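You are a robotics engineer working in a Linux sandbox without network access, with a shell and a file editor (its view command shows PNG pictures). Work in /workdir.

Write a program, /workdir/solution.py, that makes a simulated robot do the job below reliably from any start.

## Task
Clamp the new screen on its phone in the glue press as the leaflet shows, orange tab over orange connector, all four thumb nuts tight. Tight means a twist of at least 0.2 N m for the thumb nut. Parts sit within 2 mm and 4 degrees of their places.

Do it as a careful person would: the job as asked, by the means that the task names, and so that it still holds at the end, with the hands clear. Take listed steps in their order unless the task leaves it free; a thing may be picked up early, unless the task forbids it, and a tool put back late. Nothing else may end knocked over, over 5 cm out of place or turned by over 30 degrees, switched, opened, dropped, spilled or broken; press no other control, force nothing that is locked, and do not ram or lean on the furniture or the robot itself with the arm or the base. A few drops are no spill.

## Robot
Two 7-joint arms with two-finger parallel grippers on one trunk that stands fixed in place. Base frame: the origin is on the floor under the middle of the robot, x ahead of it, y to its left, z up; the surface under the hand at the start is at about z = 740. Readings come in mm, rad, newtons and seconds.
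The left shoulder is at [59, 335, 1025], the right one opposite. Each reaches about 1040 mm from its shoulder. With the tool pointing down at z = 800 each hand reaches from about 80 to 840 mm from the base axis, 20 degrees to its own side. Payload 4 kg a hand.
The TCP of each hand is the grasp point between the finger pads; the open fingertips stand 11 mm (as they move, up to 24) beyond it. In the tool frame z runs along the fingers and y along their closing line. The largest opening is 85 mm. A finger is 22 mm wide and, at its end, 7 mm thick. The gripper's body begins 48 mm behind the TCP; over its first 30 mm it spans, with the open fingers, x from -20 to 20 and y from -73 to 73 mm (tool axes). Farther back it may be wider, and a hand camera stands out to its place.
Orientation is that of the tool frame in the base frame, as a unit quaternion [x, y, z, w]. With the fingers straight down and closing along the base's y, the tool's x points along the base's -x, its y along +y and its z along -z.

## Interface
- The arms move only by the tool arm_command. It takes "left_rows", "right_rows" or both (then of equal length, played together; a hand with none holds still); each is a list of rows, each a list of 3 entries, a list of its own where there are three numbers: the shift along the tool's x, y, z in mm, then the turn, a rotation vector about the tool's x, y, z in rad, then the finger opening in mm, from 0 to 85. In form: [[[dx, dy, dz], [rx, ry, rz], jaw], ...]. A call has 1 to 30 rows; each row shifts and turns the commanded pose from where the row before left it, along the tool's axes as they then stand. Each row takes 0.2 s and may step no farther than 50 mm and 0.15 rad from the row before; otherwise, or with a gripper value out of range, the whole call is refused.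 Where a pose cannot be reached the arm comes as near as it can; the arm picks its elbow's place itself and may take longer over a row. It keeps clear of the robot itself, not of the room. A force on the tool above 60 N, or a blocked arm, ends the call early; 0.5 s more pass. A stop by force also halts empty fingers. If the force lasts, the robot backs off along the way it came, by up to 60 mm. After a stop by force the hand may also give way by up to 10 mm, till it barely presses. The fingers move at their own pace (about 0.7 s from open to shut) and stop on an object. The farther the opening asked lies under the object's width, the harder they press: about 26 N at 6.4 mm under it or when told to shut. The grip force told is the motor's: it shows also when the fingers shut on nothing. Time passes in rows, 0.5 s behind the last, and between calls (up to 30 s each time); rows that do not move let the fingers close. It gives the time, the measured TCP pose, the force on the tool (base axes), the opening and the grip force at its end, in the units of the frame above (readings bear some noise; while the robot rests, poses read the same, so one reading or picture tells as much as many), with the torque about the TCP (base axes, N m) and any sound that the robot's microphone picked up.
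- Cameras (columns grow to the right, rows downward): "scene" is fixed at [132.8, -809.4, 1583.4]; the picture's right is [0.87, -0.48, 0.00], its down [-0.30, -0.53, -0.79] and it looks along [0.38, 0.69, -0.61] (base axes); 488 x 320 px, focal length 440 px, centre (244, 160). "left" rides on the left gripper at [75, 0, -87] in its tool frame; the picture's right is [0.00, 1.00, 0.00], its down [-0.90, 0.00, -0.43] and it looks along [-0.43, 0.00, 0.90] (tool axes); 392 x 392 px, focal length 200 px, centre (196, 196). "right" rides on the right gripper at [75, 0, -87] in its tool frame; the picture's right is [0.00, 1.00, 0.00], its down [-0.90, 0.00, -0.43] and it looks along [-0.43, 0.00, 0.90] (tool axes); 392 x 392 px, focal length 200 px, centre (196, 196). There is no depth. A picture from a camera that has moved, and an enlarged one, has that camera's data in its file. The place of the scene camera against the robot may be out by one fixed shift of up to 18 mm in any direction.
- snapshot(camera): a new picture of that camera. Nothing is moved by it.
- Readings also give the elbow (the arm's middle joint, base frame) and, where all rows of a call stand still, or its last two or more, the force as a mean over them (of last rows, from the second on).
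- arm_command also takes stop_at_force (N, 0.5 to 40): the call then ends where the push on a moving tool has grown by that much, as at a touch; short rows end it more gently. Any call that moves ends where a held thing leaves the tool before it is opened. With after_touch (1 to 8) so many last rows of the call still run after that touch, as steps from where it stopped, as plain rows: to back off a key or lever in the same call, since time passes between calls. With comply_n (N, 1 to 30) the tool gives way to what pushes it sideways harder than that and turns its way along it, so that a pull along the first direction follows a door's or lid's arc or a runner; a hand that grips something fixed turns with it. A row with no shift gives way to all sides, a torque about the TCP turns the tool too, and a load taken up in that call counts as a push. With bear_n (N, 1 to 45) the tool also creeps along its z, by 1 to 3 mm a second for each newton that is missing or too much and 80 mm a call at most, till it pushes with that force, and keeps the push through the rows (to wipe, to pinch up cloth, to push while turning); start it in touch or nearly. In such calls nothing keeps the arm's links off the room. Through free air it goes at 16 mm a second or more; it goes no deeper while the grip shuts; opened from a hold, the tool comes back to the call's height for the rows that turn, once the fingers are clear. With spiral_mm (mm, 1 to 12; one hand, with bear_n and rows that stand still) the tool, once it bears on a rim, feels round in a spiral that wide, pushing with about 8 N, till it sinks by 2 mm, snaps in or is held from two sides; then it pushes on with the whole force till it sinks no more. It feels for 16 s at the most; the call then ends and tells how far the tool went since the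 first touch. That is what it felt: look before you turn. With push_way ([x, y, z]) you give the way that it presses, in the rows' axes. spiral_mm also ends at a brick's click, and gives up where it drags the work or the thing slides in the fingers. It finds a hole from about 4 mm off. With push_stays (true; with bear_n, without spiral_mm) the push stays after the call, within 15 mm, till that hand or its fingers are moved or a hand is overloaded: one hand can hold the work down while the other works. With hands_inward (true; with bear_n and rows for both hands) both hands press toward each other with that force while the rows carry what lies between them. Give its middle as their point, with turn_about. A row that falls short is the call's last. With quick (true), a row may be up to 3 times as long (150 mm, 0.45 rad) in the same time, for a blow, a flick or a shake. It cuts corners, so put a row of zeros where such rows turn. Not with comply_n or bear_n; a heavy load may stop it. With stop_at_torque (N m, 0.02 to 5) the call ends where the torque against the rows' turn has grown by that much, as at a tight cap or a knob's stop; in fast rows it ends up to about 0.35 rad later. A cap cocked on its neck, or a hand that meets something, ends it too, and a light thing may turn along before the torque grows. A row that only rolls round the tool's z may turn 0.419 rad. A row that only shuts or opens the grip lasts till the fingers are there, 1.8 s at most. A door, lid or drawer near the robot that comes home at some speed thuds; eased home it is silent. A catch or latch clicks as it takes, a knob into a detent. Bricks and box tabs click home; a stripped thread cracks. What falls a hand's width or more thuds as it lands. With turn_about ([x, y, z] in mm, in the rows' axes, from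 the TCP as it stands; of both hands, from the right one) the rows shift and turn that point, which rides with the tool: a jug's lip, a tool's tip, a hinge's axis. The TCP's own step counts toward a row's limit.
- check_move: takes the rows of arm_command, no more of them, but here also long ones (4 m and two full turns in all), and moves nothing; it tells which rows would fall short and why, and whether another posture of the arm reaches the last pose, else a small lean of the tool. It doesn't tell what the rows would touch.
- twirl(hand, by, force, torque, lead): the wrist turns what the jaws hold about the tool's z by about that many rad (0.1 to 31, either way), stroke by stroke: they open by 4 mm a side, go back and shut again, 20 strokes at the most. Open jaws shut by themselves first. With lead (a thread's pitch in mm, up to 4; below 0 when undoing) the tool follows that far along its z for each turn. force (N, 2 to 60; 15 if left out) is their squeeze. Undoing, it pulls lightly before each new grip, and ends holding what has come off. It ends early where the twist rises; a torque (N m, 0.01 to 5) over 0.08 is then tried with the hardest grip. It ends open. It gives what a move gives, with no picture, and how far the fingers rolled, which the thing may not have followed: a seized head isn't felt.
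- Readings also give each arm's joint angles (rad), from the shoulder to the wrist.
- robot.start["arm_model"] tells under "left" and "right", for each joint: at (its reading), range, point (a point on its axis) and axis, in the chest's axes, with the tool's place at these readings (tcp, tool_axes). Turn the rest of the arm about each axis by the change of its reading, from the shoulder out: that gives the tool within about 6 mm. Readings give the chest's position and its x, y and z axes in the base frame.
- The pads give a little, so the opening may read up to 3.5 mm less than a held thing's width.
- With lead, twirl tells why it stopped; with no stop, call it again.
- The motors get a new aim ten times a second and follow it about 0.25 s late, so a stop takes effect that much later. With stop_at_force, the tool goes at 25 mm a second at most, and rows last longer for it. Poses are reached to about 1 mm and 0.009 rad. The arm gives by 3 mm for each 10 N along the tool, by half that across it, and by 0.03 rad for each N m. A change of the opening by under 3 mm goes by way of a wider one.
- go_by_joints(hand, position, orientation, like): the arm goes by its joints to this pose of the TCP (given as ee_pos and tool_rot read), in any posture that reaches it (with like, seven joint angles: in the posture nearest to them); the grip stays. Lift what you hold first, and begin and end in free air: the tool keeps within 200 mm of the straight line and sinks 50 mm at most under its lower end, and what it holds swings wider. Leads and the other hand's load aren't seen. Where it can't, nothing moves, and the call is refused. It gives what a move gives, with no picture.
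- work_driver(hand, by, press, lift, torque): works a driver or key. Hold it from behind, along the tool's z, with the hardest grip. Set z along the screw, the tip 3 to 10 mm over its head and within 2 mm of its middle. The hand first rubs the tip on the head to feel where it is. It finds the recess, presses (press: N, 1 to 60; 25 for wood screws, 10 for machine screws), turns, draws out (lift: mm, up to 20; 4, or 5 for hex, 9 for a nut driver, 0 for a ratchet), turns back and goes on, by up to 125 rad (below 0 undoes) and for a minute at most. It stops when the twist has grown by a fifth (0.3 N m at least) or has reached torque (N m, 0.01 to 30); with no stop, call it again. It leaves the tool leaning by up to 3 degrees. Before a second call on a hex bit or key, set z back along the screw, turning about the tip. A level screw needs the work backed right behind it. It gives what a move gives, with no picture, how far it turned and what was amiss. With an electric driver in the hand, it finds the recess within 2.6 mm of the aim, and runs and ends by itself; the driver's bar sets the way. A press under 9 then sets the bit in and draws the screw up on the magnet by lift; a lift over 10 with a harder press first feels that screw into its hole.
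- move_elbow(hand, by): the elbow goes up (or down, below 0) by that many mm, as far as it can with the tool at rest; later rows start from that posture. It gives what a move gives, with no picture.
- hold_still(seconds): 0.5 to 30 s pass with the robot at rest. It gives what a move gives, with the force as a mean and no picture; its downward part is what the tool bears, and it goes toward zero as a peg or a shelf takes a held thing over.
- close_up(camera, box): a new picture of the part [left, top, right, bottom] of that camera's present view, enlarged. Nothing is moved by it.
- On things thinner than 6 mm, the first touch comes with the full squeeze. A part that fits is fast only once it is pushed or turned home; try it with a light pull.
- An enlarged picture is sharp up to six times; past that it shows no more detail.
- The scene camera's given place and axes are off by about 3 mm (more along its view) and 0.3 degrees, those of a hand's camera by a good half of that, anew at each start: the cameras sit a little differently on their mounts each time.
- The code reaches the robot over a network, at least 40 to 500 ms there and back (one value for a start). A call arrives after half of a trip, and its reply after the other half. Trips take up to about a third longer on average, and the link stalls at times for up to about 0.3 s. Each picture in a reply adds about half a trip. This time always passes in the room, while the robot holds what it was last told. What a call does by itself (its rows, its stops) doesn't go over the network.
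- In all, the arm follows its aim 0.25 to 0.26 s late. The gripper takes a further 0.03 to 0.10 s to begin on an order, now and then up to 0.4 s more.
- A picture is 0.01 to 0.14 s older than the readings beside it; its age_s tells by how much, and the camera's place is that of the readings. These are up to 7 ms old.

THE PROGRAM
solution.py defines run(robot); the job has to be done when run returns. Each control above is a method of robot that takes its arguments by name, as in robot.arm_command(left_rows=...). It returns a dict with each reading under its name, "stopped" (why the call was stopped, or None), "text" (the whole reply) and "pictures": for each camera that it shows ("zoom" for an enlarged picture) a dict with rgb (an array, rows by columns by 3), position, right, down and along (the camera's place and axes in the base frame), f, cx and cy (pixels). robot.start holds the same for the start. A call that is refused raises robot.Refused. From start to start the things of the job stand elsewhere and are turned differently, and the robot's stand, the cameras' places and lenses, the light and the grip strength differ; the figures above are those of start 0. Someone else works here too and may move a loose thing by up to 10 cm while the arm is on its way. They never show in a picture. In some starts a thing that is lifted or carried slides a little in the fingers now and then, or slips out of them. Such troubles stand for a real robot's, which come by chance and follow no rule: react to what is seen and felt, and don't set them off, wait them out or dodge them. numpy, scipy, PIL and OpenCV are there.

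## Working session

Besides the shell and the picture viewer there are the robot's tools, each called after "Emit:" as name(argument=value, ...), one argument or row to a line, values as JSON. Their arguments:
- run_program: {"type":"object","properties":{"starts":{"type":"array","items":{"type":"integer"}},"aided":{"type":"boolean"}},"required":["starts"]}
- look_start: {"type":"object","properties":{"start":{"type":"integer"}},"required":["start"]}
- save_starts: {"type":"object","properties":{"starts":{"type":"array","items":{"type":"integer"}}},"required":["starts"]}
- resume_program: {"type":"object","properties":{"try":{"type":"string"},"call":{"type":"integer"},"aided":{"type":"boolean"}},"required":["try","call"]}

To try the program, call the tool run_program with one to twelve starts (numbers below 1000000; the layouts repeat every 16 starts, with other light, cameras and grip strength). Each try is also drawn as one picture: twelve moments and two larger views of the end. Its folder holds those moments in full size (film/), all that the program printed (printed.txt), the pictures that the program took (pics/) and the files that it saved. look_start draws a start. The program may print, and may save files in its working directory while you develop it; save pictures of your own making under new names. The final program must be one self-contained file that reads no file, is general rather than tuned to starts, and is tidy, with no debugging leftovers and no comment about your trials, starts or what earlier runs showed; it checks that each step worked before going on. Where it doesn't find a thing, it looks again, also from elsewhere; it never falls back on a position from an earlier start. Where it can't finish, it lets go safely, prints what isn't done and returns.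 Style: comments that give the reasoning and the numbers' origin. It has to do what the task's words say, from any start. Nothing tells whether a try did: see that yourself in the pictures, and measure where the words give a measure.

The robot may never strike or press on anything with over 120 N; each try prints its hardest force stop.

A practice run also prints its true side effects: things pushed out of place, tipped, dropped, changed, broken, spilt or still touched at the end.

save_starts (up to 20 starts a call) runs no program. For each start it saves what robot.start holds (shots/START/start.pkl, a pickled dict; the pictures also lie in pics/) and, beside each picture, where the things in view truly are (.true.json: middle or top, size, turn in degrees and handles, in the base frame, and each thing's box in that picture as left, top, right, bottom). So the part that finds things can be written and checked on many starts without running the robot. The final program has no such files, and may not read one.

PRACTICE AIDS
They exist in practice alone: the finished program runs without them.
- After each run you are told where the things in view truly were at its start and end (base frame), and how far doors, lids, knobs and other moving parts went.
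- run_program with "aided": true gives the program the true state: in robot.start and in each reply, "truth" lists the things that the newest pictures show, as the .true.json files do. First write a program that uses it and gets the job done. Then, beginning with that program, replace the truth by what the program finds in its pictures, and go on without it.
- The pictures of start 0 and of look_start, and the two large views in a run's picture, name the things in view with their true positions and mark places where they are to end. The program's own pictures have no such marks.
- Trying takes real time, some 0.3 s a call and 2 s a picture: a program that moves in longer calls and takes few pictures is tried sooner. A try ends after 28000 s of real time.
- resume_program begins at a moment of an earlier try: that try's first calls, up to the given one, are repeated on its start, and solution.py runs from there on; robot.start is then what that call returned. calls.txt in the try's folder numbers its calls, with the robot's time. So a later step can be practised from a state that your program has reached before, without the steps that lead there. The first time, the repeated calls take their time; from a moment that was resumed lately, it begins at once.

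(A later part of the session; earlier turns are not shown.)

Emit:
run_program(
  starts=[86,87,88,89,90,91,92,93,94,95,96,97],
)

```text
start 86: the program ran to its end; ended at 680 s after 370 calls; force stops 0; side effects: none; picture: runs/027_start86/film.png
truly, at the start (base frame, mm): phone mould middle [706.0, 247.0, 751.0], turned 110.0 degrees; open phone middle [605.0, 304.0, 757.0], turned -96.0 degrees; replacement screen middle [515.0, 313.0, 754.0], turned -96.0 degrees; pressure pad middle [463.0, 108.0, 744.0], turned 112.0 degrees; press plate middle [645.0, -181.0, 756.0], turned -59.0 degrees; rubber buffer middle [622.0, 152.0, 745.0], turned 132.0 degrees; rubber buffer middle [492.0, -157.0, 745.0], turned -47.0 degrees; rubber buffer middle [760.0, -110.0, 745.0], turned -156.0 degrees; rubber buffer middle [449.0, -292.0, 745.0], turned 151.0 degrees; thumb nut middle [753.0, -10.0, 747.0], turned 162.0 degrees; thumb nut middle [753.0, 56.0, 747.0], turned 124.0 degrees; thumb nut middle [475.0, -29.0, 747.0], turned -96.0 degrees; thumb nut middle [527.0, -245.0, 747.0], turned 25.0 degrees; screen parts board middle [605.0, 304.0, 746.0], turned -96.0 degrees
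truly, at the end (base frame, mm): phone mould middle [625.0, 50.0, 757.0], turned 90.0 degrees; open phone middle [625.0, 50.0, 762.0], turned -90.0 degrees; replacement screen middle [626.0, 50.0, 766.0], turned -90.0 degrees; pressure pad middle [625.0, 50.0, 772.0], turned 90.0 degrees; press plate middle [625.0, 51.0, 793.0], turned -90.0 degrees; rubber buffer middle [579.0, 94.0, 790.0], turned 17.0 degrees; rubber buffer middle [578.0, 7.0, 790.0], turned 95.0 degrees; rubber buffer middle [671.0, 6.0, 790.0], turned 126.0 degrees; thumb nut middle [753.0, -10.0, 747.0], turned 162.0 degrees; thumb nut middle [753.0, 56.0, 747.0], turned 124.0 degrees; thumb nut middle [475.0, -29.0, 747.0], turned -96.0 degrees; thumb nut middle [527.0, -245.0, 747.0], turned 25.0 degrees; screen parts board middle [605.0, 304.0, 746.0], turned -96.0 degrees; loan phone middle [678.0, -475.0, 814.0], turned -90.0 degrees; loan phone middle [726.0, -475.0, 814.0], turned -90.0 degrees
[41] put the mould into the press: DROP 53 short
[60]   mould [ 4. 52.  4.] y83 t[ 3. -1.]
[262] put the buffers on the studs: DROP near [ 22. -78.]
[331] put the buffers on the studs: DROP near [  45. -102.]
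[370] The screen is clamped on its phone, with all four thumb nuts tight.
[370] END call 370 t 680 real 1167

start 87: the program ran to its end; ended at 1152 s after 557 calls; force stops 0; side effects: none; picture: runs/027_start87/film.png
truly, at the start (base frame, mm): phone mould middle [739.0, 438.0, 750.0], turned -105.0 degrees; open phone middle [653.0, 348.0, 757.0], turned -94.0 degrees; replacement screen middle [563.0, 355.0, 754.0], turned -94.0 degrees; pressure pad middle [574.0, 181.0, 744.0], turned -86.0 degrees; press plate middle [779.0, -98.0, 756.0], turned 7.0 degrees; rubber buffer middle [740.0, 215.0, 745.0], turned 140.0 degrees; rubber buffer middle [672.0, -129.0, 745.0], turned -100.0 degrees; rubber buffer middle [622.0, -222.0, 745.0], turned -167.0 degrees; rubber buffer middle [581.0, -31.0, 745.0], turned 112.0 degrees; thumb nut middle [526.0, -167.0, 747.0], turned 87.0 degrees; thumb nut middle [757.0, 38.0, 747.0], turned 104.0 degrees; thumb nut middle [531.0, 25.0, 747.0], turned 179.0 degrees; thumb nut middle [757.0, -264.0, 747.0], turned 17.0 degrees; screen parts board middle [653.0, 348.0, 746.0], turned -94.0 degrees
truly, at the end (base frame, mm): phone mould middle [675.0, 100.0, 757.0], turned -90.0 degrees; open phone middle [675.0, 100.0, 762.0], turned -90.0 degrees; replacement screen middle [675.0, 100.0, 766.0], turned -90.0 degrees; pressure pad middle [675.0, 100.0, 772.0], turned -90.0 degrees; press plate middle [675.0, 99.0, 793.0], turned 90.0 degrees; rubber buffer middle [721.0, 143.0, 790.0], turned -129.0 degrees; rubber buffer middle [628.0, 143.0, 790.0], turned -152.0 degrees; rubber buffer middle [628.0, 56.0, 790.0], turned -167.0 degrees; rubber buffer middle [721.0, 56.0, 790.0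], turned -46.0 degrees; thumb nut middle [526.0, -167.0, 747.0], turned 87.0 degrees; thumb nut middle [757.0, 38.0, 747.0], turned 104.0 degrees; thumb nut middle [531.0, 25.0, 747.0], turned 179.0 degrees; thumb nut middle [757.0, -264.0, 747.0], turned 17.0 degrees; screen parts board middle [653.0, 348.0, 746.0], turned -94.0 degrees; loan phone middle [728.0, -425.0, 814.0], turned -90.0 degrees
[40] put the mould into the press: DROP 68 short
[59]   mould [-2. 70.  4.] y91 t[-11.   1.]
[132] lay the screen on the phone: DROP 22 short
[151]   screen [-2. 22. 15.] y-92 t[-0.  0.]
[379] put the buffers on the studs: DROP near [52. 67.]
[391]   buffer on it [-134.  169.  -12.] y87 t[-0.  0.]
[394]   push buffer [-134.  171.  -12.] y90 [ -0. -32.]
[409]   buffer on it [-134.  156.  -12.] y43 t[0. 0.]
[439] put the buffers on the studs: DROP near [ 47. -43.]
[504] put the buffers on the studs: DROP near [ -47. -123.]
[557] The screen is clamped on its phone, with all four thumb nuts tight.
[557] END call 557 t 1152 real 1634

start 88: the program ran to its end; ended at 858 s after 466 calls; force stops 0; side effects: none; picture: runs/027_start88/film.png
truly, at the start (base frame, mm): phone mould middle [727.0, 323.0, 749.0], turned -14.0 degrees; open phone middle [552.0, 275.0, 757.0], turned -91.0 degrees; replacement screen middle [462.0, 276.0, 754.0], turned -91.0 degrees; pressure pad middle [532.0, -97.0, 744.0], turned -23.0 degrees; press plate middle [686.0, -182.0, 756.0], turned 96.0 degrees; rubber buffer middle [549.0, 77.0, 745.0], turned -99.0 degrees; rubber buffer middle [722.0, -35.0, 745.0], turned -161.0 degrees; rubber buffer middle [453.0, 41.0, 745.0], turned 132.0 degrees; rubber buffer middle [600.0, -288.0, 745.0], turned -109.0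 degrees; thumb nut middle [478.0, -241.0, 747.0], turned -42.0 degrees; thumb nut middle [499.0, -174.0, 747.0], turned -104.0 degrees; thumb nut middle [653.0, -51.0, 747.0], turned -62.0 degrees; thumb nut middle [508.0, 24.0, 747.0], turned -41.0 degrees; screen parts board middle [552.0, 275.0, 746.0], turned -91.0 degrees; loan phone middle [678.0, -475.0, 814.0], turned -90.0 degrees; loan phone middle [726.0, -475.0, 814.0], turned -90.0 degrees
truly, at the end (base frame, mm): phone mould middle [625.0, 50.0, 757.0], turned -90.0 degrees; open phone middle [625.0, 50.0, 762.0], turned -90.0 degrees; replacement screen middle [626.0, 50.0, 766.0], turned -90.0 degrees; pressure pad middle [626.0, 50.0, 772.0], turned -90.0 degrees; press plate middle [626.0, 50.0, 793.0], turned 90.0 degrees; rubber buffer middle [672.0, 93.0, 790.0], turned -122.0 degrees; rubber buffer middle [579.0, 6.0, 790.0], turned 99.0 degrees; rubber buffer middle [578.0, 94.0, 790.0], turned -1.0 degrees; rubber buffer middle [672.0, 6.0, 790.0], turned -176.0 degrees; thumb nut middle [478.0, -241.0, 747.0], turned -42.0 degrees; thumb nut middle [499.0, -174.0, 747.0], turned -104.0 degrees; thumb nut middle [653.0, -51.0, 747.0], turned -62.0 degrees; thumb nut middle [508.0, 24.0, 747.0], turned -41.0 degrees; screen parts board middle [552.0, 275.0, 746.0], turned -91.0 degrees; loan phone middle [678.0, -475.0, 814.0], turned -90.0 degrees; loan phone middle [726.0, -475.0, 814.0], turned -90.0 degrees
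[41] put the mould into the press: DROP 15 short
[122] lay the screen on the phone: DROP 34 short
[142]   screen [ 3. 34. 14.] y-90 t[-0.  0.]
[371] put the buffers on the studs: DROP near [   5. -214.]
[412] put the buffers on the studs: DROP near [-73.  34.]
[466] The screen is clamped on its phone, with all four thumb nuts tight.
[466] END call 466 t 858 real 1807

start 89: the program ran to its end; ended at 549 s after 251 calls; force stops 0; side effects: none; picture: runs/027_start89/film.png
truly, at the start (base frame, mm): phone mould middle [754.0, 262.0, 751.0], turned 73.0 degrees; open phone middle [640.0, 260.0, 757.0], turned -111.0 degrees; replacement screen middle [556.0, 292.0, 754.0], turned -111.0 degrees; pressure pad middle [511.0, 30.0, 744.0], turned -50.0 degrees; press plate middle [741.0, -158.0, 756.0], turned -95.0 degrees; rubber buffer middle [543.0, -145.0, 745.0], turned -6.0 degrees; rubber buffer middle [546.0, -186.0, 745.0], turned 102.0 degrees; rubber buffer middle [496.0, -116.0, 745.0], turned 38.0 degrees; rubber buffer middle [535.0, -96.0, 745.0], turned -76.0 degrees; thumb nut middle [761.0, -49.0, 747.0], turned 29.0 degrees; thumb nut middle [669.0, -266.0, 747.0], turned 16.0 degrees; thumb nut middle [609.0, -213.0, 747.0], turned 135.0 degrees; thumb nut middle [634.0, -130.0, 747.0], turned -113.0 degrees; screen parts board middle [640.0, 260.0, 746.0], turned -111.0 degrees
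truly, at the end (base frame, mm): phone mould middle [675.0, 50.0, 757.0], turned 90.0 degrees; open phone middle [675.0, 50.0, 762.0], turned -90.0 degrees; replacement screen middle [678.0, 146.0, 759.0], turned -92.0 degrees; pressure pad middle [511.0, 30.0, 744.0], turned -50.0 degrees; press plate middle [741.0, -158.0, 756.0], turned -95.0 degrees; rubber buffer middle [543.0, -145.0, 745.0], turned -6.0 degrees; rubber buffer middle [546.0, -186.0, 745.0], turned 102.0 degrees; rubber buffer middle [496.0, -116.0, 745.0], turned 38.0 degrees; rubber buffer middle [535.0, -96.0, 745.0], turned -76.0 degrees; thumb nut middle [761.0, -49.0, 747.0], turned 29.0 degrees; thumb nut middle [669.0, -266.0, 747.0], turned 16.0 degrees; thumb nut middle [609.0, -213.0, 747.0], turned 135.0 degrees; thumb nut middle [634.0, -130.0, 747.0], turned -113.0 degrees; leaflet middle [965.0, 144.0, 873.0], turned -80.0 degrees; screen parts board middle [640.0, 260.0, 746.0], turned -111.0 degrees; loan phone middle [728.0, -475.0, 814.0], turned -90.0 degrees
[42] put the mould into the press: DROP 86 short
[61]   mould [ 1. 84.  3.] y90 t[-7. -1.]
[141] lay the screen on the phone: the left arm was stopped in row 3 (left hand): the held thing left
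[160]   pressure pad [-164.  -19.   -5.] y130 t[  2. -15.]
[172] lay the screen on the phone: the left arm was stopped in row 4 (left hand): the held thing left
[192]   screen [ 1. 98.  6.] y-92 t[12.  0.]
[202] lay the screen on the phone: the screen is not in the fingers
[221]   screen [ 1. 97.  7.] y-92 t[12.  1.]
[232] lay the screen on the phone: the left arm was stopped in row 2 (left hand): the held thing left
[251]   screen [ 3. 95.  7.] y-92 t[12.  0.]
[251] 
KeyError: 'given up'

[251] END call 251 t 549 real 1296

start 90: the program ran to its end; ended at 1069 s after 528 calls; force stops 0; side effects: none; picture: runs/027_start90/film.png
truly, at the start (base frame, mm): phone mould middle [737.0, 321.0, 751.0], turned 179.0 degrees; open phone middle [631.0, 283.0, 757.0], turned -91.0 degrees; replacement screen middle [541.0, 284.0, 754.0], turned -91.0 degrees; pressure pad middle [522.0, 108.0, 744.0], turned 77.0 degrees; press plate middle [695.0, -197.0, 756.0], turned 76.0 degrees; rubber buffer middle [557.0, -103.0, 745.0], turned 115.0 degrees; rubber buffer middle [584.0, -144.0, 745.0], turned 131.0 degrees; rubber buffer middle [439.0, -262.0, 745.0], turned 127.0 degrees; rubber buffer middle [429.0, -221.0, 745.0], turned -146.0 degrees; thumb nut middle [531.0, -242.0, 747.0], turned -13.0 degrees; thumb nut middle [494.0, -42.0, 747.0], turned -86.0 degrees; thumb nut middle [582.0, -284.0, 747.0], turned 73.0 degrees; thumb nut middle [684.0, -71.0, 747.0], turned 13.0 degrees; screen parts board middle [631.0, 283.0, 746.0], turned -91.0 degrees; leaflet middle [893.0, 23.0, 873.0], turned -89.0 degrees
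truly, at the end (base frame, mm): phone mould middle [625.0, 50.0, 757.0], turned -90.0 degrees; open phone middle [625.0, 50.0, 762.0], turned -90.0 degrees; replacement screen middle [625.0, 50.0, 766.0], turned -90.0 degrees; pressure pad middle [626.0, 49.0, 772.0], turned -90.0 degrees; press plate middle [625.0, 50.0, 793.0], turned 90.0 degrees; rubber buffer middle [616.0, -1.0, 790.0], turned 134.0 degrees; rubber buffer middle [672.0, 94.0, 790.0], turned 50.0 degrees; thumb nut middle [531.0, -242.0, 747.0], turned -13.0 degrees; thumb nut middle [494.0, -42.0, 747.0], turned -86.0 degrees; thumb nut middle [582.0, -284.0, 747.0], turned 73.0 degrees; thumb nut middle [684.0, -71.0, 747.0], turned 13.0 degrees; loan phone middle [678.0, -475.0, 814.0], turned -90.0 degrees; loan phone middle [726.0, -475.0, 814.0], turned -90.0 degrees; loan phone middle [774.0, -475.0, 814.0], turned -90.0 degrees; loan phone middle [822.0, -475.0, 814.0], turned -90.0 degrees; phone holder middle [750.0, -475.0, 757.0], turned -90.0 degrees
[39] put the mould into the press: the left arm was stopped in row 2 (left hand): the held thing lef
[146] lay the screen on the phone: DROP 29 short
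[166]   screen [ 1. 29. 14.] y-91 t[-0. -0.]
[293] put the plate on the studs: the right arm was stopped in row 1 (right hand): the held thing lef
[311]   pressure pad [-1. -0. 17.] y90 t[1. 2.]
[366] put the buffers on the studs: DROP near [45. 44.]
[413] put the buffers on the studs: DROP near [ 46. -44.]
[425]   rubber buffe [ -7. -55.  23.] y-90 t[-4.  0.]
[425]   buffer on it [ -22. -146.  -12.] y107 t[-0.  0.]
[425]   buffer on it [-196. -271.  -12.] y46 t[ 0. -0.]
[428]   push buffer [ -22. -147.  -12.] y106 [-12.  30.]
[483]   push rubber [ -7. -63.   7.] y-90 None
[483] put the buffers on the studs: the rubber buffer cannot be gripped where it lies
[495]   push rubber [-11. -58.  -3.] y-90 None
[495] put the buffers on the studs: the rubber buffer cannot be gripped where it lies
[506]   rubber buffe [ -5. -57.  19.] y-90 t[-4.  1.]
[506]   push rubber [ -5. -57.  19.] y-90 None
[506] put the buffers on the studs: the rubber buffer cannot be gripped where it lies
[517]   push rubber [ -6. -63.   8.] y-90 None
[517] put the buffers on the studs: the rubber buffer cannot be gripped where it lies
[528] 
KeyError: 'given up'

[528] END call 528 t 1068 real 1804

start 91: the program ran to its end; ended at 2464 s after 1300 calls; force stops 0; side effects: none; picture: runs/027_start91/film.png
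truly, at the start (base frame, mm): phone mould middle [689.0, 293.0, 751.0], turned 84.0 degrees; open phone middle [581.0, 307.0, 757.0], turned -82.0 degrees; replacement screen middle [492.0, 295.0, 754.0], turned -82.0 degrees; pressure pad middle [487.0, -15.0, 744.0], turned -37.0 degrees; press plate middle [667.0, -181.0, 756.0], turned -96.0 degrees; rubber buffer middle [506.0, -295.0, 745.0], turned -6.0 degrees; rubber buffer middle [550.0, 143.0, 745.0], turned -99.0 degrees; rubber buffer middle [741.0, 1.0, 745.0], turned 16.0 degrees; rubber buffer middle [458.0, -203.0, 745.0], turned 164.0 degrees; thumb nut middle [434.0, 155.0, 747.0], turned 176.0 degrees; thumb nut middle [725.0, -295.0, 747.0], turned -147.0 degrees; thumb nut middle [536.0, -236.0, 747.0], turned -136.0 degrees; thumb nut middle [560.0, -167.0, 747.0], turned 2.0 degrees; screen parts board middle [581.0, 307.0, 746.0], turned -82.0 degrees
truly, at the end (base frame, mm): phone mould middle [625.0, 50.0, 757.0], turned 90.0 degrees; open phone middle [625.0, 49.0, 762.0], turned -90.0 degrees; replacement screen middle [625.0, 50.0, 766.0], turned -90.0 degrees; pressure pad middle [625.0, 50.0, 772.0], turned -90.0 degrees; press plate middle [625.0, 50.0, 793.0], turned -90.0 degrees; rubber buffer middle [578.0, 93.0, 790.0], turned -88.0 degrees; rubber buffer middle [672.0, 94.0, 790.0], turned -82.0 degrees; rubber buffer middle [798.0, 26.0, 748.0], turned 55.0 degrees; rubber buffer middle [673.0, 6.0, 790.0], turned -172.0 degrees; thumb nut middle [434.0, 155.0, 747.0], turned 176.0 degrees; thumb nut middle [536.0, -236.0, 747.0], turned -136.0 degrees; thumb nut middle [560.0, -167.0, 747.0], turned 2.0 degrees; screen parts board middle [581.0, 307.0, 746.0], turned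 -82.0 degrees
the screen: DROP 12 short
[728]   pressure pad [ 2. 13. 15.] y91 t[0. 0.]
[820] put the buffers on the studs: DROP near [49. 44.]
[832]   buffer on it [-60. 144. -12.] y131 t[ 0. -0.]
[835]   push buffer [-60. 145. -12.] y-49 [ 23. -23.]
[884] put the buffers on the studs: DROP near [ 47. -41.]
[955] put the buffers on the studs: DROP near [-10. -48.]
[970] put the buffers on the studs: the rubber buffer is no longer where it was
[982]   buffer on it [166. -26. -12.] y127 t[0. 0.]
[984]   push buffer [166. -26. -12.] y128 [ 30. -12.]
[1000]   buffer on it [166. -26. -12.] y130 t[-0.  0.]
[1002]   push buffer [166. -26. -12.] y129 [ 30. -12.]
[1019]   buffer on it [166. -26. -12.] y127 t[0. 0.]
[1021]   push buffer [166. -26. -12.] y128 [ 30. -12.]
[1037]   buffer on it [166. -26. -12.] y125 t[-0.  0.]
[1039]   push buffer [166. -26. -12.] y128 [ 30. -12.]
[1055]   buffer on it [172. -22. -12.] y126 t[-0. -0.]
[1057]   push buffer [173. -22. -12.] y126 [ 30. -12.]
[1073]   buffer on it [172. -22. -12.] y121 t[0. 0.]
[1075]   push buffer [172. -22. -12.] y124 [ 30. -12.]
[1092]   buffer on it [172. -22. -12.] y120 t[0. 0.]
[1094]   push buffer [173. -22. -12.] y123 [ 30. -12.]
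[1110]   buffer on it [172. -22. -12.] y118 t[-0. -0.]
[1112]   push buffer [173. -22. -12.] y120 [ 30. -12.]
[1128]   buffer on it [172. -22. -12.] y118 t[0. 0.]
[1128] put the buffers on the studs: no rubber buffer is found
[1139]   buffer on it [173. -22. -12.] y121 t[ 0. -0.]
[1142]   push buffer [173. -22. -12.] y120 [ 30. -12.]
[1158]   buffer on it [173. -22. -12.] y117 t[-0. -0.]
[1160]   push buffer [173. -22. -12.] y119 [ 30. -12.]
[1176]   buffer on it [173. -21. -12.] y115 t[0. 0.]
[1178]   push buffer [173. -22. -12.] y117 [ 30. -12.]
[1195]   buffer on it [179. -18. -12.] y110 t[0. 0.]
[1197]   push buffer [180. -18. -12.] y114 [-12. -30.]
[1213]   buffer on it [179. -19. -12.] y112 t[-0.  0.]
[1215]   push buffer [180. -18. -12.] y114 [-12. -30.]
[1232]   buffer on it [172. -23. -12.] y128 t[ 0. -0.]
[1234]   push buffer [173. -23. -12.] y129 [ 30. -12.]
[1250]   buffer on it [172. -24. -12.] y-33 t[-0. -0.]
[1252]   push buffer [173. -24. -12.] y-38 [ 30. -12.]
[1268]   buffer on it [173. -24. -12.] y-35 t[-0.  0.]
[1270]   push buffer [173. -24. -12.] y-38 [ 30. -12.]
[1289] put the buffers on the studs: the rubber buffer is no longer where it was
[1300]   buffer on it [173. -24. -12.] y144 t[ 0. -0.]
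[1300] 
KeyError: 'given up'

[1300] END call 1300 t 2463 real 3036

start 92: the program ran to its end; ended at 1298 s after 618 calls; force stops 0; side effects: none; picture: runs/027_start92/film.png
truly, at the start (base frame, mm): phone mould middle [722.0, 374.0, 751.0], turned -138.0 degrees; open phone middle [626.0, 304.0, 757.0], turned -70.0 degrees; replacement screen middle [542.0, 273.0, 754.0], turned -70.0 degrees; pressure pad middle [745.0, -72.0, 744.0], turned 95.0 degrees; press plate middle [801.0, -253.0, 756.0], turned -11.0 degrees; rubber buffer middle [491.0, -75.0, 745.0], turned 0.0 degrees; rubber buffer middle [558.0, -72.0, 745.0], turned 58.0 degrees; rubber buffer middle [508.0, 28.0, 745.0], turned -29.0 degrees; rubber buffer middle [673.0, -90.0, 745.0], turned 47.0 degrees; thumb nut middle [590.0, -188.0, 747.0], turned -69.0 degrees; thumb nut middle [583.0, 50.0, 747.0], turned -111.0 degrees; thumb nut middle [771.0, 33.0, 747.0], turned -104.0 degrees; thumb nut middle [532.0, -120.0, 747.0], turned 98.0 degrees; screen parts board middle [626.0, 304.0, 746.0], turned -70.0 degrees; loan phone middle [728.0, -425.0, 814.0], turned -90.0 degrees; loan phone middle [776.0, -425.0, 814.0], turned -90.0 degrees
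truly, at the end (base frame, mm): phone mould middle [675.0, 100.0, 757.0], turned -90.0 degrees; open phone middle [675.0, 99.0, 762.0], turned -90.0 degrees; replacement screen middle [675.0, 99.0, 766.0], turned -90.0 degrees; pressure pad middle [676.0, 100.0, 772.0], turned 90.0 degrees; press plate middle [674.0, 101.0, 793.0], turned -90.0 degrees; rubber buffer middle [723.0, 56.0, 790.0], turned -92.0 degrees; rubber buffer middle [722.0, 143.0, 790.0], turned 90.0 degrees; rubber buffer middle [628.0, 57.0, 790.0], turned 38.0 degrees; rubber buffer middle [627.0, 144.0, 790.0], turned 3.0 degrees; thumb nut middle [590.0, -188.0, 747.0], turned -69.0 degrees; thumb nut middle [506.0, 59.0, 747.0], turned -109.0 degrees; thumb nut middle [771.0, 33.0, 747.0], turned -104.0 degrees; thumb nut middle [532.0, -120.0, 747.0], turned 98.0 degrees; screen parts board middle [626.0, 304.0, 746.0], turned -70.0 degrees; loan phone middle [728.0, -425.0, 814.0], turned -90.0 degrees
[43] put the mould into the press: DROP 51 short
[94] put the phone into the mould: the left arm was stopped in row 3 (left hand): the held thing lef
[113]   phone [  5. 113.   1.] y-93 t[ 8. -0.]
[125] put the phone into the mould: DROP 74 short
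[144]   phone [ 3. 72.  6.] y-90 t[18. -0.]
[181] lay the screen on the phone: DROP 14 short
[200]   screen [-12.  15.  14.] y-88 t[-0. -0.]
[464] put the buffers on the studs: a finger has met something beside the rubber buffer
[486] put the buffers on the studs: DROP near [-32. -89.]
[540] put the buffers on the studs: DROP near [-36. -35.]
[552]   buffer on it [ -32. -146.  -12.] y28 t[-0.  0.]
[554]   push buffer [ -32. -146.  -12.] y30 [30. 12.]
[618] The screen is clamped on its phone, with all four thumb nuts tight.
[618] END call 618 t 1298 real 2196

start 93: the program ran to its end; ended at 1191 s after 523 calls; force stops 0; side effects: none; picture: runs/027_start93/film.png
truly, at the start (base frame, mm): phone mould middle [619.0, 405.0, 750.0], turned -46.0 degrees; open phone middle [504.0, 316.0, 757.0], turned -93.0 degrees; replacement screen middle [414.0, 320.0, 754.0], turned -93.0 degrees; pressure pad middle [387.0, -54.0, 744.0], turned -137.0 degrees; press plate middle [590.0, -137.0, 756.0], turned 76.0 degrees; rubber buffer middle [344.0, 58.0, 745.0], turned -68.0 degrees; rubber buffer middle [534.0, -268.0, 745.0], turned 19.0 degrees; rubber buffer middle [481.0, -92.0, 745.0], turned -34.0 degrees; rubber buffer middle [443.0, -304.0, 745.0], turned -164.0 degrees; thumb nut middle [353.0, -224.0, 747.0], turned 105.0 degrees; thumb nut middle [390.0, -273.0, 747.0], turned 81.0 degrees; thumb nut middle [476.0, -241.0, 747.0], turned 37.0 degrees; thumb nut middle [417.0, -196.0, 747.0], turned -116.0 degrees; screen parts board middle [504.0, 316.0, 746.0], turned -93.0 degrees; leaflet middle [809.0, 8.0, 873.0], turned -98.0 degrees; loan phone middle [578.0, -475.0, 814.0], turned -90.0 degrees
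truly, at the end (base frame, mm): phone mould middle [525.0, 50.0, 757.0], turned -90.0 degrees; open phone middle [526.0, 49.0, 762.0], turned -90.0 degrees; replacement screen middle [525.0, 50.0, 766.0], turned -90.0 degrees; pressure pad middle [525.0, 49.0, 772.0], turned -90.0 degrees; press plate middle [524.0, 50.0, 793.0], turned 90.0 degrees; rubber buffer middle [571.0, 94.0, 790.0], turned -80.0 degrees; rubber buffer middle [478.0, 5.0, 790.0], turned -149.0 degrees; rubber buffer middle [571.0, 6.0, 790.0], turned 112.0 degrees; rubber buffer middle [478.0, 94.0, 790.0], turned -105.0 degrees; thumb nut middle [353.0, -224.0, 747.0], turned 105.0 degrees; thumb nut middle [390.0, -273.0, 747.0], turned 81.0 degrees; thumb nut middle [476.0, -241.0, 747.0], turned 37.0 degrees; thumb nut middle [417.0, -196.0, 747.0], turned -116.0 degrees; screen parts board middle [504.0, 316.0, 746.0], turned -93.0 degrees; loan phone middle [578.0, -475.0, 814.0], turned -90.0 degrees; loan phone middle [626.0, -475.0, 814.0], turned -90.0 degrees
[47] put the mould into the press: DROP 41 short
[190] lay the pad on the screen: DROP 34 short
[209]   pressure pad [-0. 34. 15.] y90 t[0. 0.]
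[256] put the buffers on the studs: DROP near [  29. -116.]
[268]   buffer on it [ 152. -231.  -12.] y37 t[0. 0.]
[271]   push buffer [ 152. -230.  -12.] y39 [32.  0.]
[290]   buffer on it [ 155. -231.  -12.] y37 t[ 0. -0.]
[292]   push buffer [ 155. -232.  -12.] y38 [30. 12.]
[310]   buffer on it [ 161. -227.  -12.] y-23 t[-0.  0.]
[345] put the buffers on the studs: DROP near [ 47. -44.]
[357]   buffer on it [ 14. -80.  -0.] y44 t[-0.  0.]
[357]   buffer on it [ 159. -228.  -12.] y44 t[-0. -0.]
[393] put the buffers on the studs: DROP near [-50.  -0.]
[405]   buffer on it [ 162. -227.  -12.] y66 t[0. 0.]
[432] put the buffers on the studs: the rubber buffer has been moved
[450] put the buffers on the studs: a finger has met something beside the rubber buffer
[471] put the buffers on the studs: DROP near [ 15. -96.]
[483]   buffer on it [  31. -163.  -12.] y172 t[ 0. -0.]
[486]   push buffer [  30. -163.  -12.] y1 [32.  0.]
[523] The screen is clamped on its phone, with all four thumb nuts tight.
[523] END call 523 t 1191 real 2037

start 94: the program ran to its end; ended at 800 s after 459 calls; force stops 0; side effects: none; picture: runs/027_start94/film.png
truly, at the start (base frame, mm): phone mould middle [746.0, 389.0, 749.0], turned 22.0 degrees; open phone middle [601.0, 308.0, 757.0], turned -83.0 degrees; replacement screen middle [511.0, 297.0, 754.0], turned -83.0 degrees; pressure pad middle [736.0, 53.0, 744.0], turned 87.0 degrees; press plate middle [680.0, -162.0, 756.0], turned 80.0 degrees; rubber buffer middle [480.0, -137.0, 745.0], turned -121.0 degrees; rubber buffer middle [433.0, 64.0, 745.0], turned -35.0 degrees; rubber buffer middle [440.0, -181.0, 745.0], turned 46.0 degrees; rubber buffer middle [438.0, -326.0, 745.0], turned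 -2.0 degrees; thumb nut middle [602.0, 170.0, 747.0], turned 134.0 degrees; thumb nut middle [494.0, 22.0, 747.0], turned -39.0 degrees; thumb nut middle [496.0, -78.0, 747.0], turned -37.0 degrees; thumb nut middle [603.0, -306.0, 747.0], turned 142.0 degrees; screen parts board middle [601.0, 308.0, 746.0], turned -83.0 degrees
truly, at the end (base frame, mm): phone mould middle [625.0, 50.0, 757.0], turned -90.0 degrees; open phone middle [625.0, 49.0, 762.0], turned -90.0 degrees; replacement screen middle [625.0, 49.0, 766.0], turned -90.0 degrees; pressure pad middle [626.0, 49.0, 772.0], turned 90.0 degrees; press plate middle [626.0, 50.0, 793.0], turned 90.0 degrees; rubber buffer middle [578.0, 95.0, 790.0], turned -123.0 degrees; rubber buffer middle [578.0, 7.0, 790.0], turned 153.0 degrees; thumb nut middle [602.0, 170.0, 747.0], turned 134.0 degrees; thumb nut middle [494.0, 22.0, 747.0], turned -39.0 degrees; thumb nut middle [496.0, -77.0, 747.0], turned -36.0 degrees; thumb nut middle [603.0, -306.0, 747.0], turned 142.0 degrees; screen parts board middle [601.0, 308.0, 746.0], turned -83.0 degrees; loan phone middle [678.0, -475.0, 814.0], turned -90.0 degrees; loan phone middle [726.0, -475.0, 814.0], turned -90.0 degrees; charging adapter middle [690.0, -630.0, 752.0], turned -90.0 degrees
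[41] put the mould into the press: DROP 46 short
[270] put the buffers on the studs: DROP near [  3. -33.]
[282]   buffer on it [-184. -231.  -12.] y21 t[0. 0.]
[352] put the buffers on the studs: DROP near [-48.  47.]
[401] put the buffers on the studs: DROP near [-67. -73.]
[459] The screen is clamped on its phone, with all four thumb nuts tight.
[459] END call 459 t 800 real 1497

start 95: the program ran to its end; ended at 747 s after 438 calls; force stops 0; side effects: none; picture: runs/027_start95/film.png
truly, at the start (base frame, mm): phone mould middle [764.0, 362.0, 751.0], turned 113.0 degrees; open phone middle [635.0, 360.0, 757.0], turned -87.0 degrees; replacement screen middle [545.0, 355.0, 754.0], turned -87.0 degrees; pressure pad middle [531.0, 52.0, 744.0], turned -106.0 degrees; press plate middle [749.0, -123.0, 756.0], turned -75.0 degrees; rubber buffer middle [816.0, 56.0, 745.0], turned 11.0 degrees; rubber buffer middle [520.0, 198.0, 745.0], turned 12.0 degrees; rubber buffer middle [624.0, -31.0, 745.0], turned 93.0 degrees; rubber buffer middle [488.0, -152.0, 745.0], turned 151.0 degrees; thumb nut middle [469.0, 194.0, 747.0], turned 115.0 degrees; thumb nut middle [683.0, -252.0, 747.0], turned -162.0 degrees; thumb nut middle [616.0, -74.0, 747.0], turned 72.0 degrees; thumb nut middle [592.0, -243.0, 747.0], turned -128.0 degrees; screen parts board middle [635.0, 360.0, 746.0], turned -87.0 degrees; loan phone middle [728.0, -425.0, 814.0], turned -90.0 degrees
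truly, at the end (base frame, mm): phone mould middle [675.0, 100.0, 757.0], turned 90.0 degrees; open phone middle [675.0, 100.0, 762.0], turned -90.0 degrees; replacement screen middle [675.0, 100.0, 766.0], turned -90.0 degrees; pressure pad middle [674.0, 101.0, 772.0], turned -90.0 degrees; press plate middle [675.0, 100.0, 793.0], turned -90.0 degrees; rubber buffer middle [629.0, 56.0, 790.0], turned -20.0 degrees; rubber buffer middle [722.0, 144.0, 790.0], turned 25.0 degrees; rubber buffer middle [722.0, 57.0, 790.0], turned -70.0 degrees; rubber buffer middle [627.0, 144.0, 790.0], turned -156.0 degrees; thumb nut middle [469.0, 194.0, 747.0], turned 115.0 degrees; thumb nut middle [683.0, -252.0, 747.0], turned -162.0 degrees; thumb nut middle [616.0, -74.0, 747.0], turned 72.0 degrees; thumb nut middle [592.0, -243.0, 747.0], turned -128.0 degrees; screen parts board middle [635.0, 360.0, 746.0], turned -87.0 degrees; loan phone middle [728.0, -425.0, 814.0], turned -90.0 degrees
[39] put the mould into the press: DROP 92 short
[58]   mould [-1. 82.  2.] y91 t[-11.   0.]
[100] put the phone into the mould: DROP 19 short
[305] put the buffers on the studs: DROP near [ 48. -44.]
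[317]   buffer on it [-139. -142.  -12.] y83 t[-0.  0.]
[350] put the buffers on the studs: DROP near [-46.  48.]
[405] put the buffers on the studs: DROP near [-12. -39.]
[438] The screen is clamped on its phone, with all four thumb nuts tight.
[438] END call 438 t 747 real 1251

start 96: the program ran to its end; ended at 1169 s after 667 calls; force stops 0; side effects: none; picture: runs/027_start96/film.png
truly, at the start (base frame, mm): phone mould middle [782.0, 179.0, 748.0], turned -89.0 degrees; open phone middle [640.0, 316.0, 757.0], turned -90.0 degrees; replacement screen middle [550.0, 316.0, 754.0], turned -90.0 degrees; pressure pad middle [549.0, 129.0, 744.0], turned 171.0 degrees; press plate middle [683.0, -119.0, 756.0], turned -100.0 degrees; rubber buffer middle [592.0, -8.0, 745.0], turned -31.0 degrees; rubber buffer middle [546.0, 4.0, 745.0], turned 49.0 degrees; rubber buffer middle [646.0, -223.0, 745.0], turned 11.0 degrees; rubber buffer middle [541.0, 57.0, 745.0], turned 112.0 degrees; thumb nut middle [477.0, 202.0, 747.0], turned 96.0 degrees; thumb nut middle [641.0, 201.0, 747.0], turned -168.0 degrees; thumb nut middle [487.0, -241.0, 747.0], turned 176.0 degrees; thumb nut middle [671.0, -4.0, 747.0], turned -110.0 degrees; screen parts board middle [640.0, 316.0, 746.0], turned -90.0 degrees
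truly, at the end (base frame, mm): phone mould middle [675.0, 100.0, 757.0], turned -90.0 degrees; open phone middle [676.0, 100.0, 762.0], turned -90.0 degrees; replacement screen middle [676.0, 100.0, 766.0], turned -90.0 degrees; pressure pad middle [675.0, 100.0, 772.0], turned 90.0 degrees; press plate middle [676.0, 100.0, 793.0], turned -90.0 degrees; rubber buffer middle [629.0, 145.0, 790.0], turned 106.0 degrees; rubber buffer middle [722.0, 57.0, 790.0], turned 53.0 degrees; rubber buffer middle [628.0, 55.0, 790.0], turned 71.0 degrees; rubber buffer middle [721.0, 144.0, 790.0], turned 129.0 degrees; thumb nut middle [477.0, 202.0, 747.0], turned 96.0 degrees; thumb nut middle [639.0, 204.0, 747.0], turned -170.0 degrees; thumb nut middle [487.0, -241.0, 747.0], turned 176.0 degrees; thumb nut middle [671.0, -4.0, 747.0], turned -110.0 degrees; screen parts board middle [640.0, 316.0, 746.0], turned -90.0 degrees; loan phone middle [728.0, -425.0, 814.0], turned -90.0 degrees
[65] put the mould into the press: the left arm was stopped in row 4 (left hand): the held thing lef
[84]   mould [  17. -115.    1.] y91 t[5. 1.]
[96] put the mould into the press: DROP 60 short
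[202] lay the screen on the phone: DROP 43 short
[221]   screen [-13.  47.  14.] y-90 t[-1. -2.]
[428] lay the pad on the screen: DROP 77 short
[447]   pressure pad [-1. 74.  9.] y86 t[-21.  -2.]
[561] put the buffers on the studs: DROP near [-54.   8.]
[573]   buffer on it [-102. -101.  -12.] y86 t[-0. -0.]
[575]   push buffer [-102. -101.  -12.] y84 [ 0. 32.]
[590]   buffer on it [-101.  -87.  -12.] y74 t[0. 0.]
[625] put the buffers on the studs: DROP near [ -40. -165.]
[667] The screen is clamped on its phone, with all four thumb nuts tight.
[667] END call 667 t 1169 real 2030

start 97: the program ran to its end; ended at 978 s after 568 calls; force stops 0; side effects: none; picture: runs/027_start97/film.png
truly, at the start (base frame, mm): phone mould middle [702.0, 378.0, 751.0], turned 98.0 degrees; open phone middle [582.0, 383.0, 757.0], turned -81.0 degrees; replacement screen middle [493.0, 369.0, 754.0], turned -81.0 degrees; pressure pad middle [481.0, 99.0, 744.0], turned -24.0 degrees; press plate middle [679.0, -14.0, 756.0], turned 94.0 degrees; rubber buffer middle [453.0, 212.0, 745.0], turned 87.0 degrees; rubber buffer middle [557.0, -171.0, 745.0], turned 116.0 degrees; rubber buffer middle [715.0, -140.0, 745.0], turned 29.0 degrees; rubber buffer middle [605.0, -129.0, 745.0], turned 14.0 degrees; thumb nut middle [478.0, -189.0, 747.0], turned 26.0 degrees; thumb nut middle [714.0, 178.0, 747.0], turned -127.0 degrees; thumb nut middle [557.0, -103.0, 747.0], turned -16.0 degrees; thumb nut middle [490.0, -91.0, 747.0], turned -177.0 degrees; screen parts board middle [582.0, 383.0, 746.0], turned -81.0 degrees; loan phone middle [678.0, -375.0, 814.0], turned -90.0 degrees; loan phone middle [726.0, -375.0, 814.0], turned -90.0 degrees
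truly, at the end (base frame, mm): phone mould middle [625.0, 150.0, 757.0], turned 90.0 degrees; open phone middle [626.0, 150.0, 762.0], turned -90.0 degrees; replacement screen middle [626.0, 150.0, 766.0], turned -90.0 degrees; pressure pad middle [626.0, 151.0, 772.0], turned -90.0 degrees; press plate middle [626.0, 151.0, 793.0], turned 90.0 degrees; rubber buffer middle [673.0, 194.0, 790.0], turned -16.0 degrees; rubber buffer middle [577.0, 194.0, 790.0], turned 146.0 degrees; rubber buffer middle [577.0, 106.0, 790.0], turned -7.0 degrees; rubber buffer middle [672.0, 105.0, 790.0], turned -30.0 degrees; thumb nut middle [478.0, -189.0, 747.0], turned 26.0 degrees; thumb nut middle [540.0, -11.0, 747.0], turned -13.0 degrees; thumb nut middle [557.0, -103.0, 747.0], turned -16.0 degrees; thumb nut middle [490.0, -91.0, 747.0], turned -177.0 degrees; screen parts board middle [582.0, 383.0, 746.0], turned -81.0 degrees; loan phone middle [678.0, -375.0, 814.0], turned -90.0 degrees; charging adapter middle [690.0, -530.0, 752.0], turned -90.0 degrees
[68] put the phone into the mould: DROP 30 short
[87]   phone [-3. 28.  8.] y-88 t[-2. -1.]
[127] lay the screen on the phone: DROP 28 short
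[146]   screen [ 0. 27. 14.] y-92 t[-0. -0.]
[286] lay the pad on the screen: DROP 65 short
[305]   pressure pad [ 2. 64. 12.] y89 t[-24.  -0.]
[381] put the buffers on the studs: DROP near [ 7. 43.]
[393]   buffer on it [-163.   47.  -12.] y3 t[-0.  0.]
[397]   push buffer [-164.   46.  -12.] y6 [-32.   0.]
[449] put the buffers on the studs: DROP near [  15. -161.]
[525] put the buffers on the studs: DROP near [  31. -182.]
[568] The screen is clamped on its phone, with all four thumb nuts tight.
[568] END call 568 t 978 real 1703
```

```bash
cd /workdir; head -22 runs/027_start91/printed.txt | cut -c1-120; for s in 87 88 90 91 92 96 97; do echo "== $s"; grep -n "touched\|^== [34]\|TROUBLE\|fit screen" runs/027_start$s/log.txt | awk '/== 3/{f=1} /== 4/{f=0} f' | sed 's/^[0-9]*: *//' | cut -c1-100 | tr '\n' ';' | sed 's/touched //g' | cut -c1-900; echo; done
```

```text
[39] put the mould into the press: the left arm was stopped in row 3 (left hand): the held thing lef
[137] lay the screen on the phone: DROP 50 short
[157]   screen [-3. 50. 14.] y-90 t[-0.  0.]
[526] lay the screen on the phone: the screen does not drop into the phone
[545]   screen [-0. 27. 14.] y-89 t[-0. -0.]
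[709] lay the pad on the screen: DROP 12 short
[728]   pressure pad [ 2. 13. 15.] y91 t[0. 0.]
[820] put the buffers on the studs: DROP near [49. 44.]
[832]   buffer on it [-60. 144. -12.] y131 t[ 0. -0.]
[835]   push buffer [-60. 145. -12.] y-49 [ 23. -23.]
[884] put the buffers on the studs: DROP near [ 47. -41.]
[955] put the buffers on the studs: DROP near [-10. -48.]
[970] put the buffers on the studs: the rubber buffer is no longer where it was
[982]   buffer on it [166. -26. -12.] y127 t[0. 0.]
[984]   push buffer [166. -26. -12.] y128 [ 30. -12.]
[1000]   buffer on it [166. -26. -12.] y130 t[-0.  0.]
[1002]   push buffer [166. -26. -12.] y129 [ 30. -12.]
[1019]   buffer on it [166. -26. -12.] y127 t[0. 0.]
[1021]   push buffer [166. -26. -12.] y128 [ 30. -12.]
[1037]   buffer on it [166. -26. -12.] y125 t[-0.  0.]
[1039]   push buffer [166. -26. -12.] y128 [ 30. -12.]
[1055]   buffer on it [172. -22. -12.] y126 t[-0. -0.]
== 87
== 3 lay the screen on the phone call 116 t 272 real 548 cpu 63;TROUBLE DROP 22 short call 132;fit screen v[147, 149, 151] [624.92  24.24 766.16] yaw -122.97 tilt [-17.51  24.69] share 0.23 moved;fit screen v[147, 149, 151] [691.13 161.08 778.66] yaw 36.37 tilt [-6.04  2.07] share 0.18 moved [ 1;fit screen v[147, 149, 151] [693.79 164.4  749.95] yaw 17.73 tilt [25.94 12.44] share 0.21 moved [ 2;== 3 lay the screen on the phone call 151 t 351 real 739 cpu 96;0.79;0.29;0.89;-0.1;0.09;0.1;0.19;

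== 88
== 3 lay the screen on the phone call 107 t 246 real 918 cpu 162;TROUBLE DROP 34 short call 122;fit screen v[135, 131, 130] [505.44  40.39 739.94] yaw -178.70 tilt [ 0. -0.] share 0.37 moved [-0.5;fit screen v[135, 131, 130] [504.6   44.02 749.41] yaw -178.84 tilt [ 2.69 -8.73] share 0.40 moved [;fit screen v[134, 135, 131] [668.26 -38.02 750.07] yaw 1.99 tilt [  0.  -25.5] share 0.11 moved [-0.;fit screen v[134, 135, 131] [672.11 -35.91 749.08] yaw 0.25 tilt [2.59 4.25] share 0.23 moved [ 3.5 ;fit screen v[134, 135, 131] [630.75 -17.22 761.11] yaw 92.87 tilt [  0.   -20.72] share 0.15 moved [;fit screen v[134, 135, 131] [628.45 -16.79 760.41] yaw 88.70 tilt [-3.05 -1.56] share 0.40 moved [3.;fit screen v[135, 130, 131] [582.4   41.65 759.66] yaw 131.87 tilt [-20.06  -0.25] share 0.32 moved ;fit screen v[135, 130, 131] [583.47  39.31 750.84] yaw 132.22 tilt [-6.28  4.  ] share 0.25 moved

== 90
== 3 lay the screen on the phone call 127 t 274 real 719 cpu 100;TROUBLE DROP 29 short call 146;fit screen v[159, 154, 155] [625.21  74.17 765.94] yaw -91.01 tilt [0. 0.] share 0.60 moved [-0.22 -;fit screen v[158, 159, 155] [663.34 -34.98 756.54] yaw 136.88 tilt [ 11.97 -12.25] share 0.09 moved ;fit screen v[158, 159, 155] [664.87 -34.64 748.29] yaw 137.57 tilt [ 1.43 -4.03] share 0.18 moved [-;fit screen v[155, 159, 158] [ 388.37 -216.34  739.86] yaw -22.20 tilt [0. 0.] share 0.00 moved [-0. ;fit screen v[155, 159, 158] [ 388.37 -216.34  752.56] yaw -22.20 tilt [0. 0.] share 0.00 moved [-0. ;fit screen v[155, 159, 158] [ 489.29 -254.55  739.86] yaw -169.12 tilt [-0. -0.] share 0.22 moved [ ;fit screen v[155, 159, 158] [ 491.17 -248.41  754.22] yaw -173.36 tilt [ 19.46 -10.57] share 0.29 mo;fit screen v[155, 159, 158] [ 389.31 -246.74  739.86] yaw -20.06 tilt [-0.  0.] share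 0.27 moved 

== 91
== 3 lay the screen on the phone call 122 t 264 real 885 cpu 149;TROUBLE DROP 50 short call 137;== 3 lay the screen on the phone call 157 t 338 real 1032 cpu 179;fit screen v[178] [623.45  51.32 765.24] yaw -88.31 tilt [ 0. -0.] share 0.35 moved [1.45 0.8  0.  ];-2.49;1.53;fit screen v[257] [622.94  50.99 765.23] yaw -87.50 tilt [ 0. -0.] share 0.37 moved [-1.22 -2.18 -0.;fit screen v[336] [624.52  50.71 765.27] yaw -89.67 tilt [0. 0.] share 0.51 moved [-0.93 -0.6   0.04;-2.51;0.99;fit screen v[389] [623.89  50.76 765.26] yaw -88.89 tilt [ 0. -0.] share 0.60 moved [-0.99 -1.23  0.;-2.5;1.4;fit screen v[452] [623.53  50.58 765.26] yaw -89.05 tilt [ 0. -0.] share 0.60 moved [-0.81 -1.59  0.;-2.6;1.3;TROUBLE the screen does not drop into the phone call 526;fit screen v[541, 543, 545] [602.88 114.2  758.71] yaw 157.27 tilt [8.86 2.54] share 0.27 moved [ 0.;fit screen v[541, 543, 545] [601.76

== 92
== 3 lay the screen on the phone call 166 t 446 real 1370 cpu 298;TROUBLE DROP 14 short call 181;fit screen v[188, 192, 193] [ 838.24 -402.89  739.83] yaw -0.49 tilt [-0.  0.] share 0.29 moved [ 2.;fit screen v[188, 192, 193] [ 833.25 -403.73  755.88] yaw 1.85 tilt [-5.27  9.77] share 0.49 moved [;fit screen v[188, 192, 193] [ 889.84 -445.96  739.83] yaw -2.90 tilt [-0.  0.] share 0.26 moved [ 4.;fit screen v[188, 192, 193] [ 886.16 -443.87  750.23] yaw -0.63 tilt [-1.98  1.97] share 0.25 moved ;fit screen v[188, 192, 193] [ 759.79 -414.48  739.83] yaw -58.84 tilt [-0.  0.] share 0.30 moved [ 1;fit screen v[188, 192, 193] [ 759.63 -413.23  752.32] yaw -58.31 tilt [-8.06 -1.97] share 0.36 moved;fit screen v[188, 192, 193] [ 825.76 -447.5   739.83] yaw 179.68 tilt [-0. -0.] share 0.36 moved [ 4;fit screen v[188, 192, 193] [ 832.87 -442.11  752.45] yaw 179.16 tilt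 [1.02 1.34] share 0.30 mov

== 96
== 3 lay the screen on the phone call 183 t 370 real 974 cpu 159;TROUBLE DROP 43 short call 202;fit screen v[213, 209, 210] [672.92 103.47 767.26] yaw -88.18 tilt [-0.  0.] share 0.40 moved [-2.79;fit screen v[213, 209, 210] [672.53  48.28 767.26] yaw 101.15 tilt [-0.  0.] share 0.35 moved [1.81 ;fit screen v[213, 209, 210] [674.07  47.51 758.39] yaw 100.10 tilt [-5.32  0.65] share 0.30 moved [ ;fit screen v[213, 210, 209] [592.58  25.22 748.94] yaw -153.73 tilt [-8.99 -1.03] share 0.23 moved [;fit screen v[213, 210, 209] [593.89  25.22 746.4 ] yaw -156.16 tilt [ 4.61 -6.4 ] share 0.26 moved [;fit screen v[213, 209, 210] [642.63   6.05 751.93] yaw -167.18 tilt [  5.29 -27.53] share 0.26 moved;fit screen v[213, 209, 210] [641.79   7.32 746.85] yaw -162.72 tilt [-1.7  -4.87] share 0.33 moved [;fit screen v[210, 213, 214] [ 835.33 -408.12  739.76] yaw -0.32 tilt [-0. -0.] share 0.32 moved [

== 97
== 3 lay the screen on the phone call 109 t 224 real 544 cpu 72;TROUBLE DROP 28 short call 127;fit screen v[134, 132, 135] [625.76 177.42 766.24] yaw -92.01 tilt [-0. -0.] share 0.65 moved [-3.93;fit screen v[132, 134, 135] [663.52 155.77 761.91] yaw -140.37 tilt [20.63  0.09] share 0.22 moved [;fit screen v[132, 134, 135] [664.75 162.08 752.96] yaw -137.03 tilt [-0.56 -1.45] share 0.20 moved [;fit screen v[138, 134, 135] [611.27  82.85 762.9 ] yaw 66.61 tilt [  0.21 -20.19] share 0.11 moved [;fit screen v[138, 134, 135] [612.93  78.12 756.39] yaw 73.76 tilt [-3.54  1.75] share 0.30 moved [-0;fit screen v[134, 138, 139] [ 721.9  -353.04  740.04] yaw -5.84 tilt [-0.  0.] share 0.24 moved [ 1.;fit screen v[134, 138, 139] [ 721.35 -350.42  752.91] yaw -1.18 tilt [ 2.15 -0.74] share 0.60 moved ;fit screen v[134, 138, 139] [ 788.28 -357.41  740.04] yaw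 -0.34 tilt [-0.  0.] share 0.33 moved [-
```

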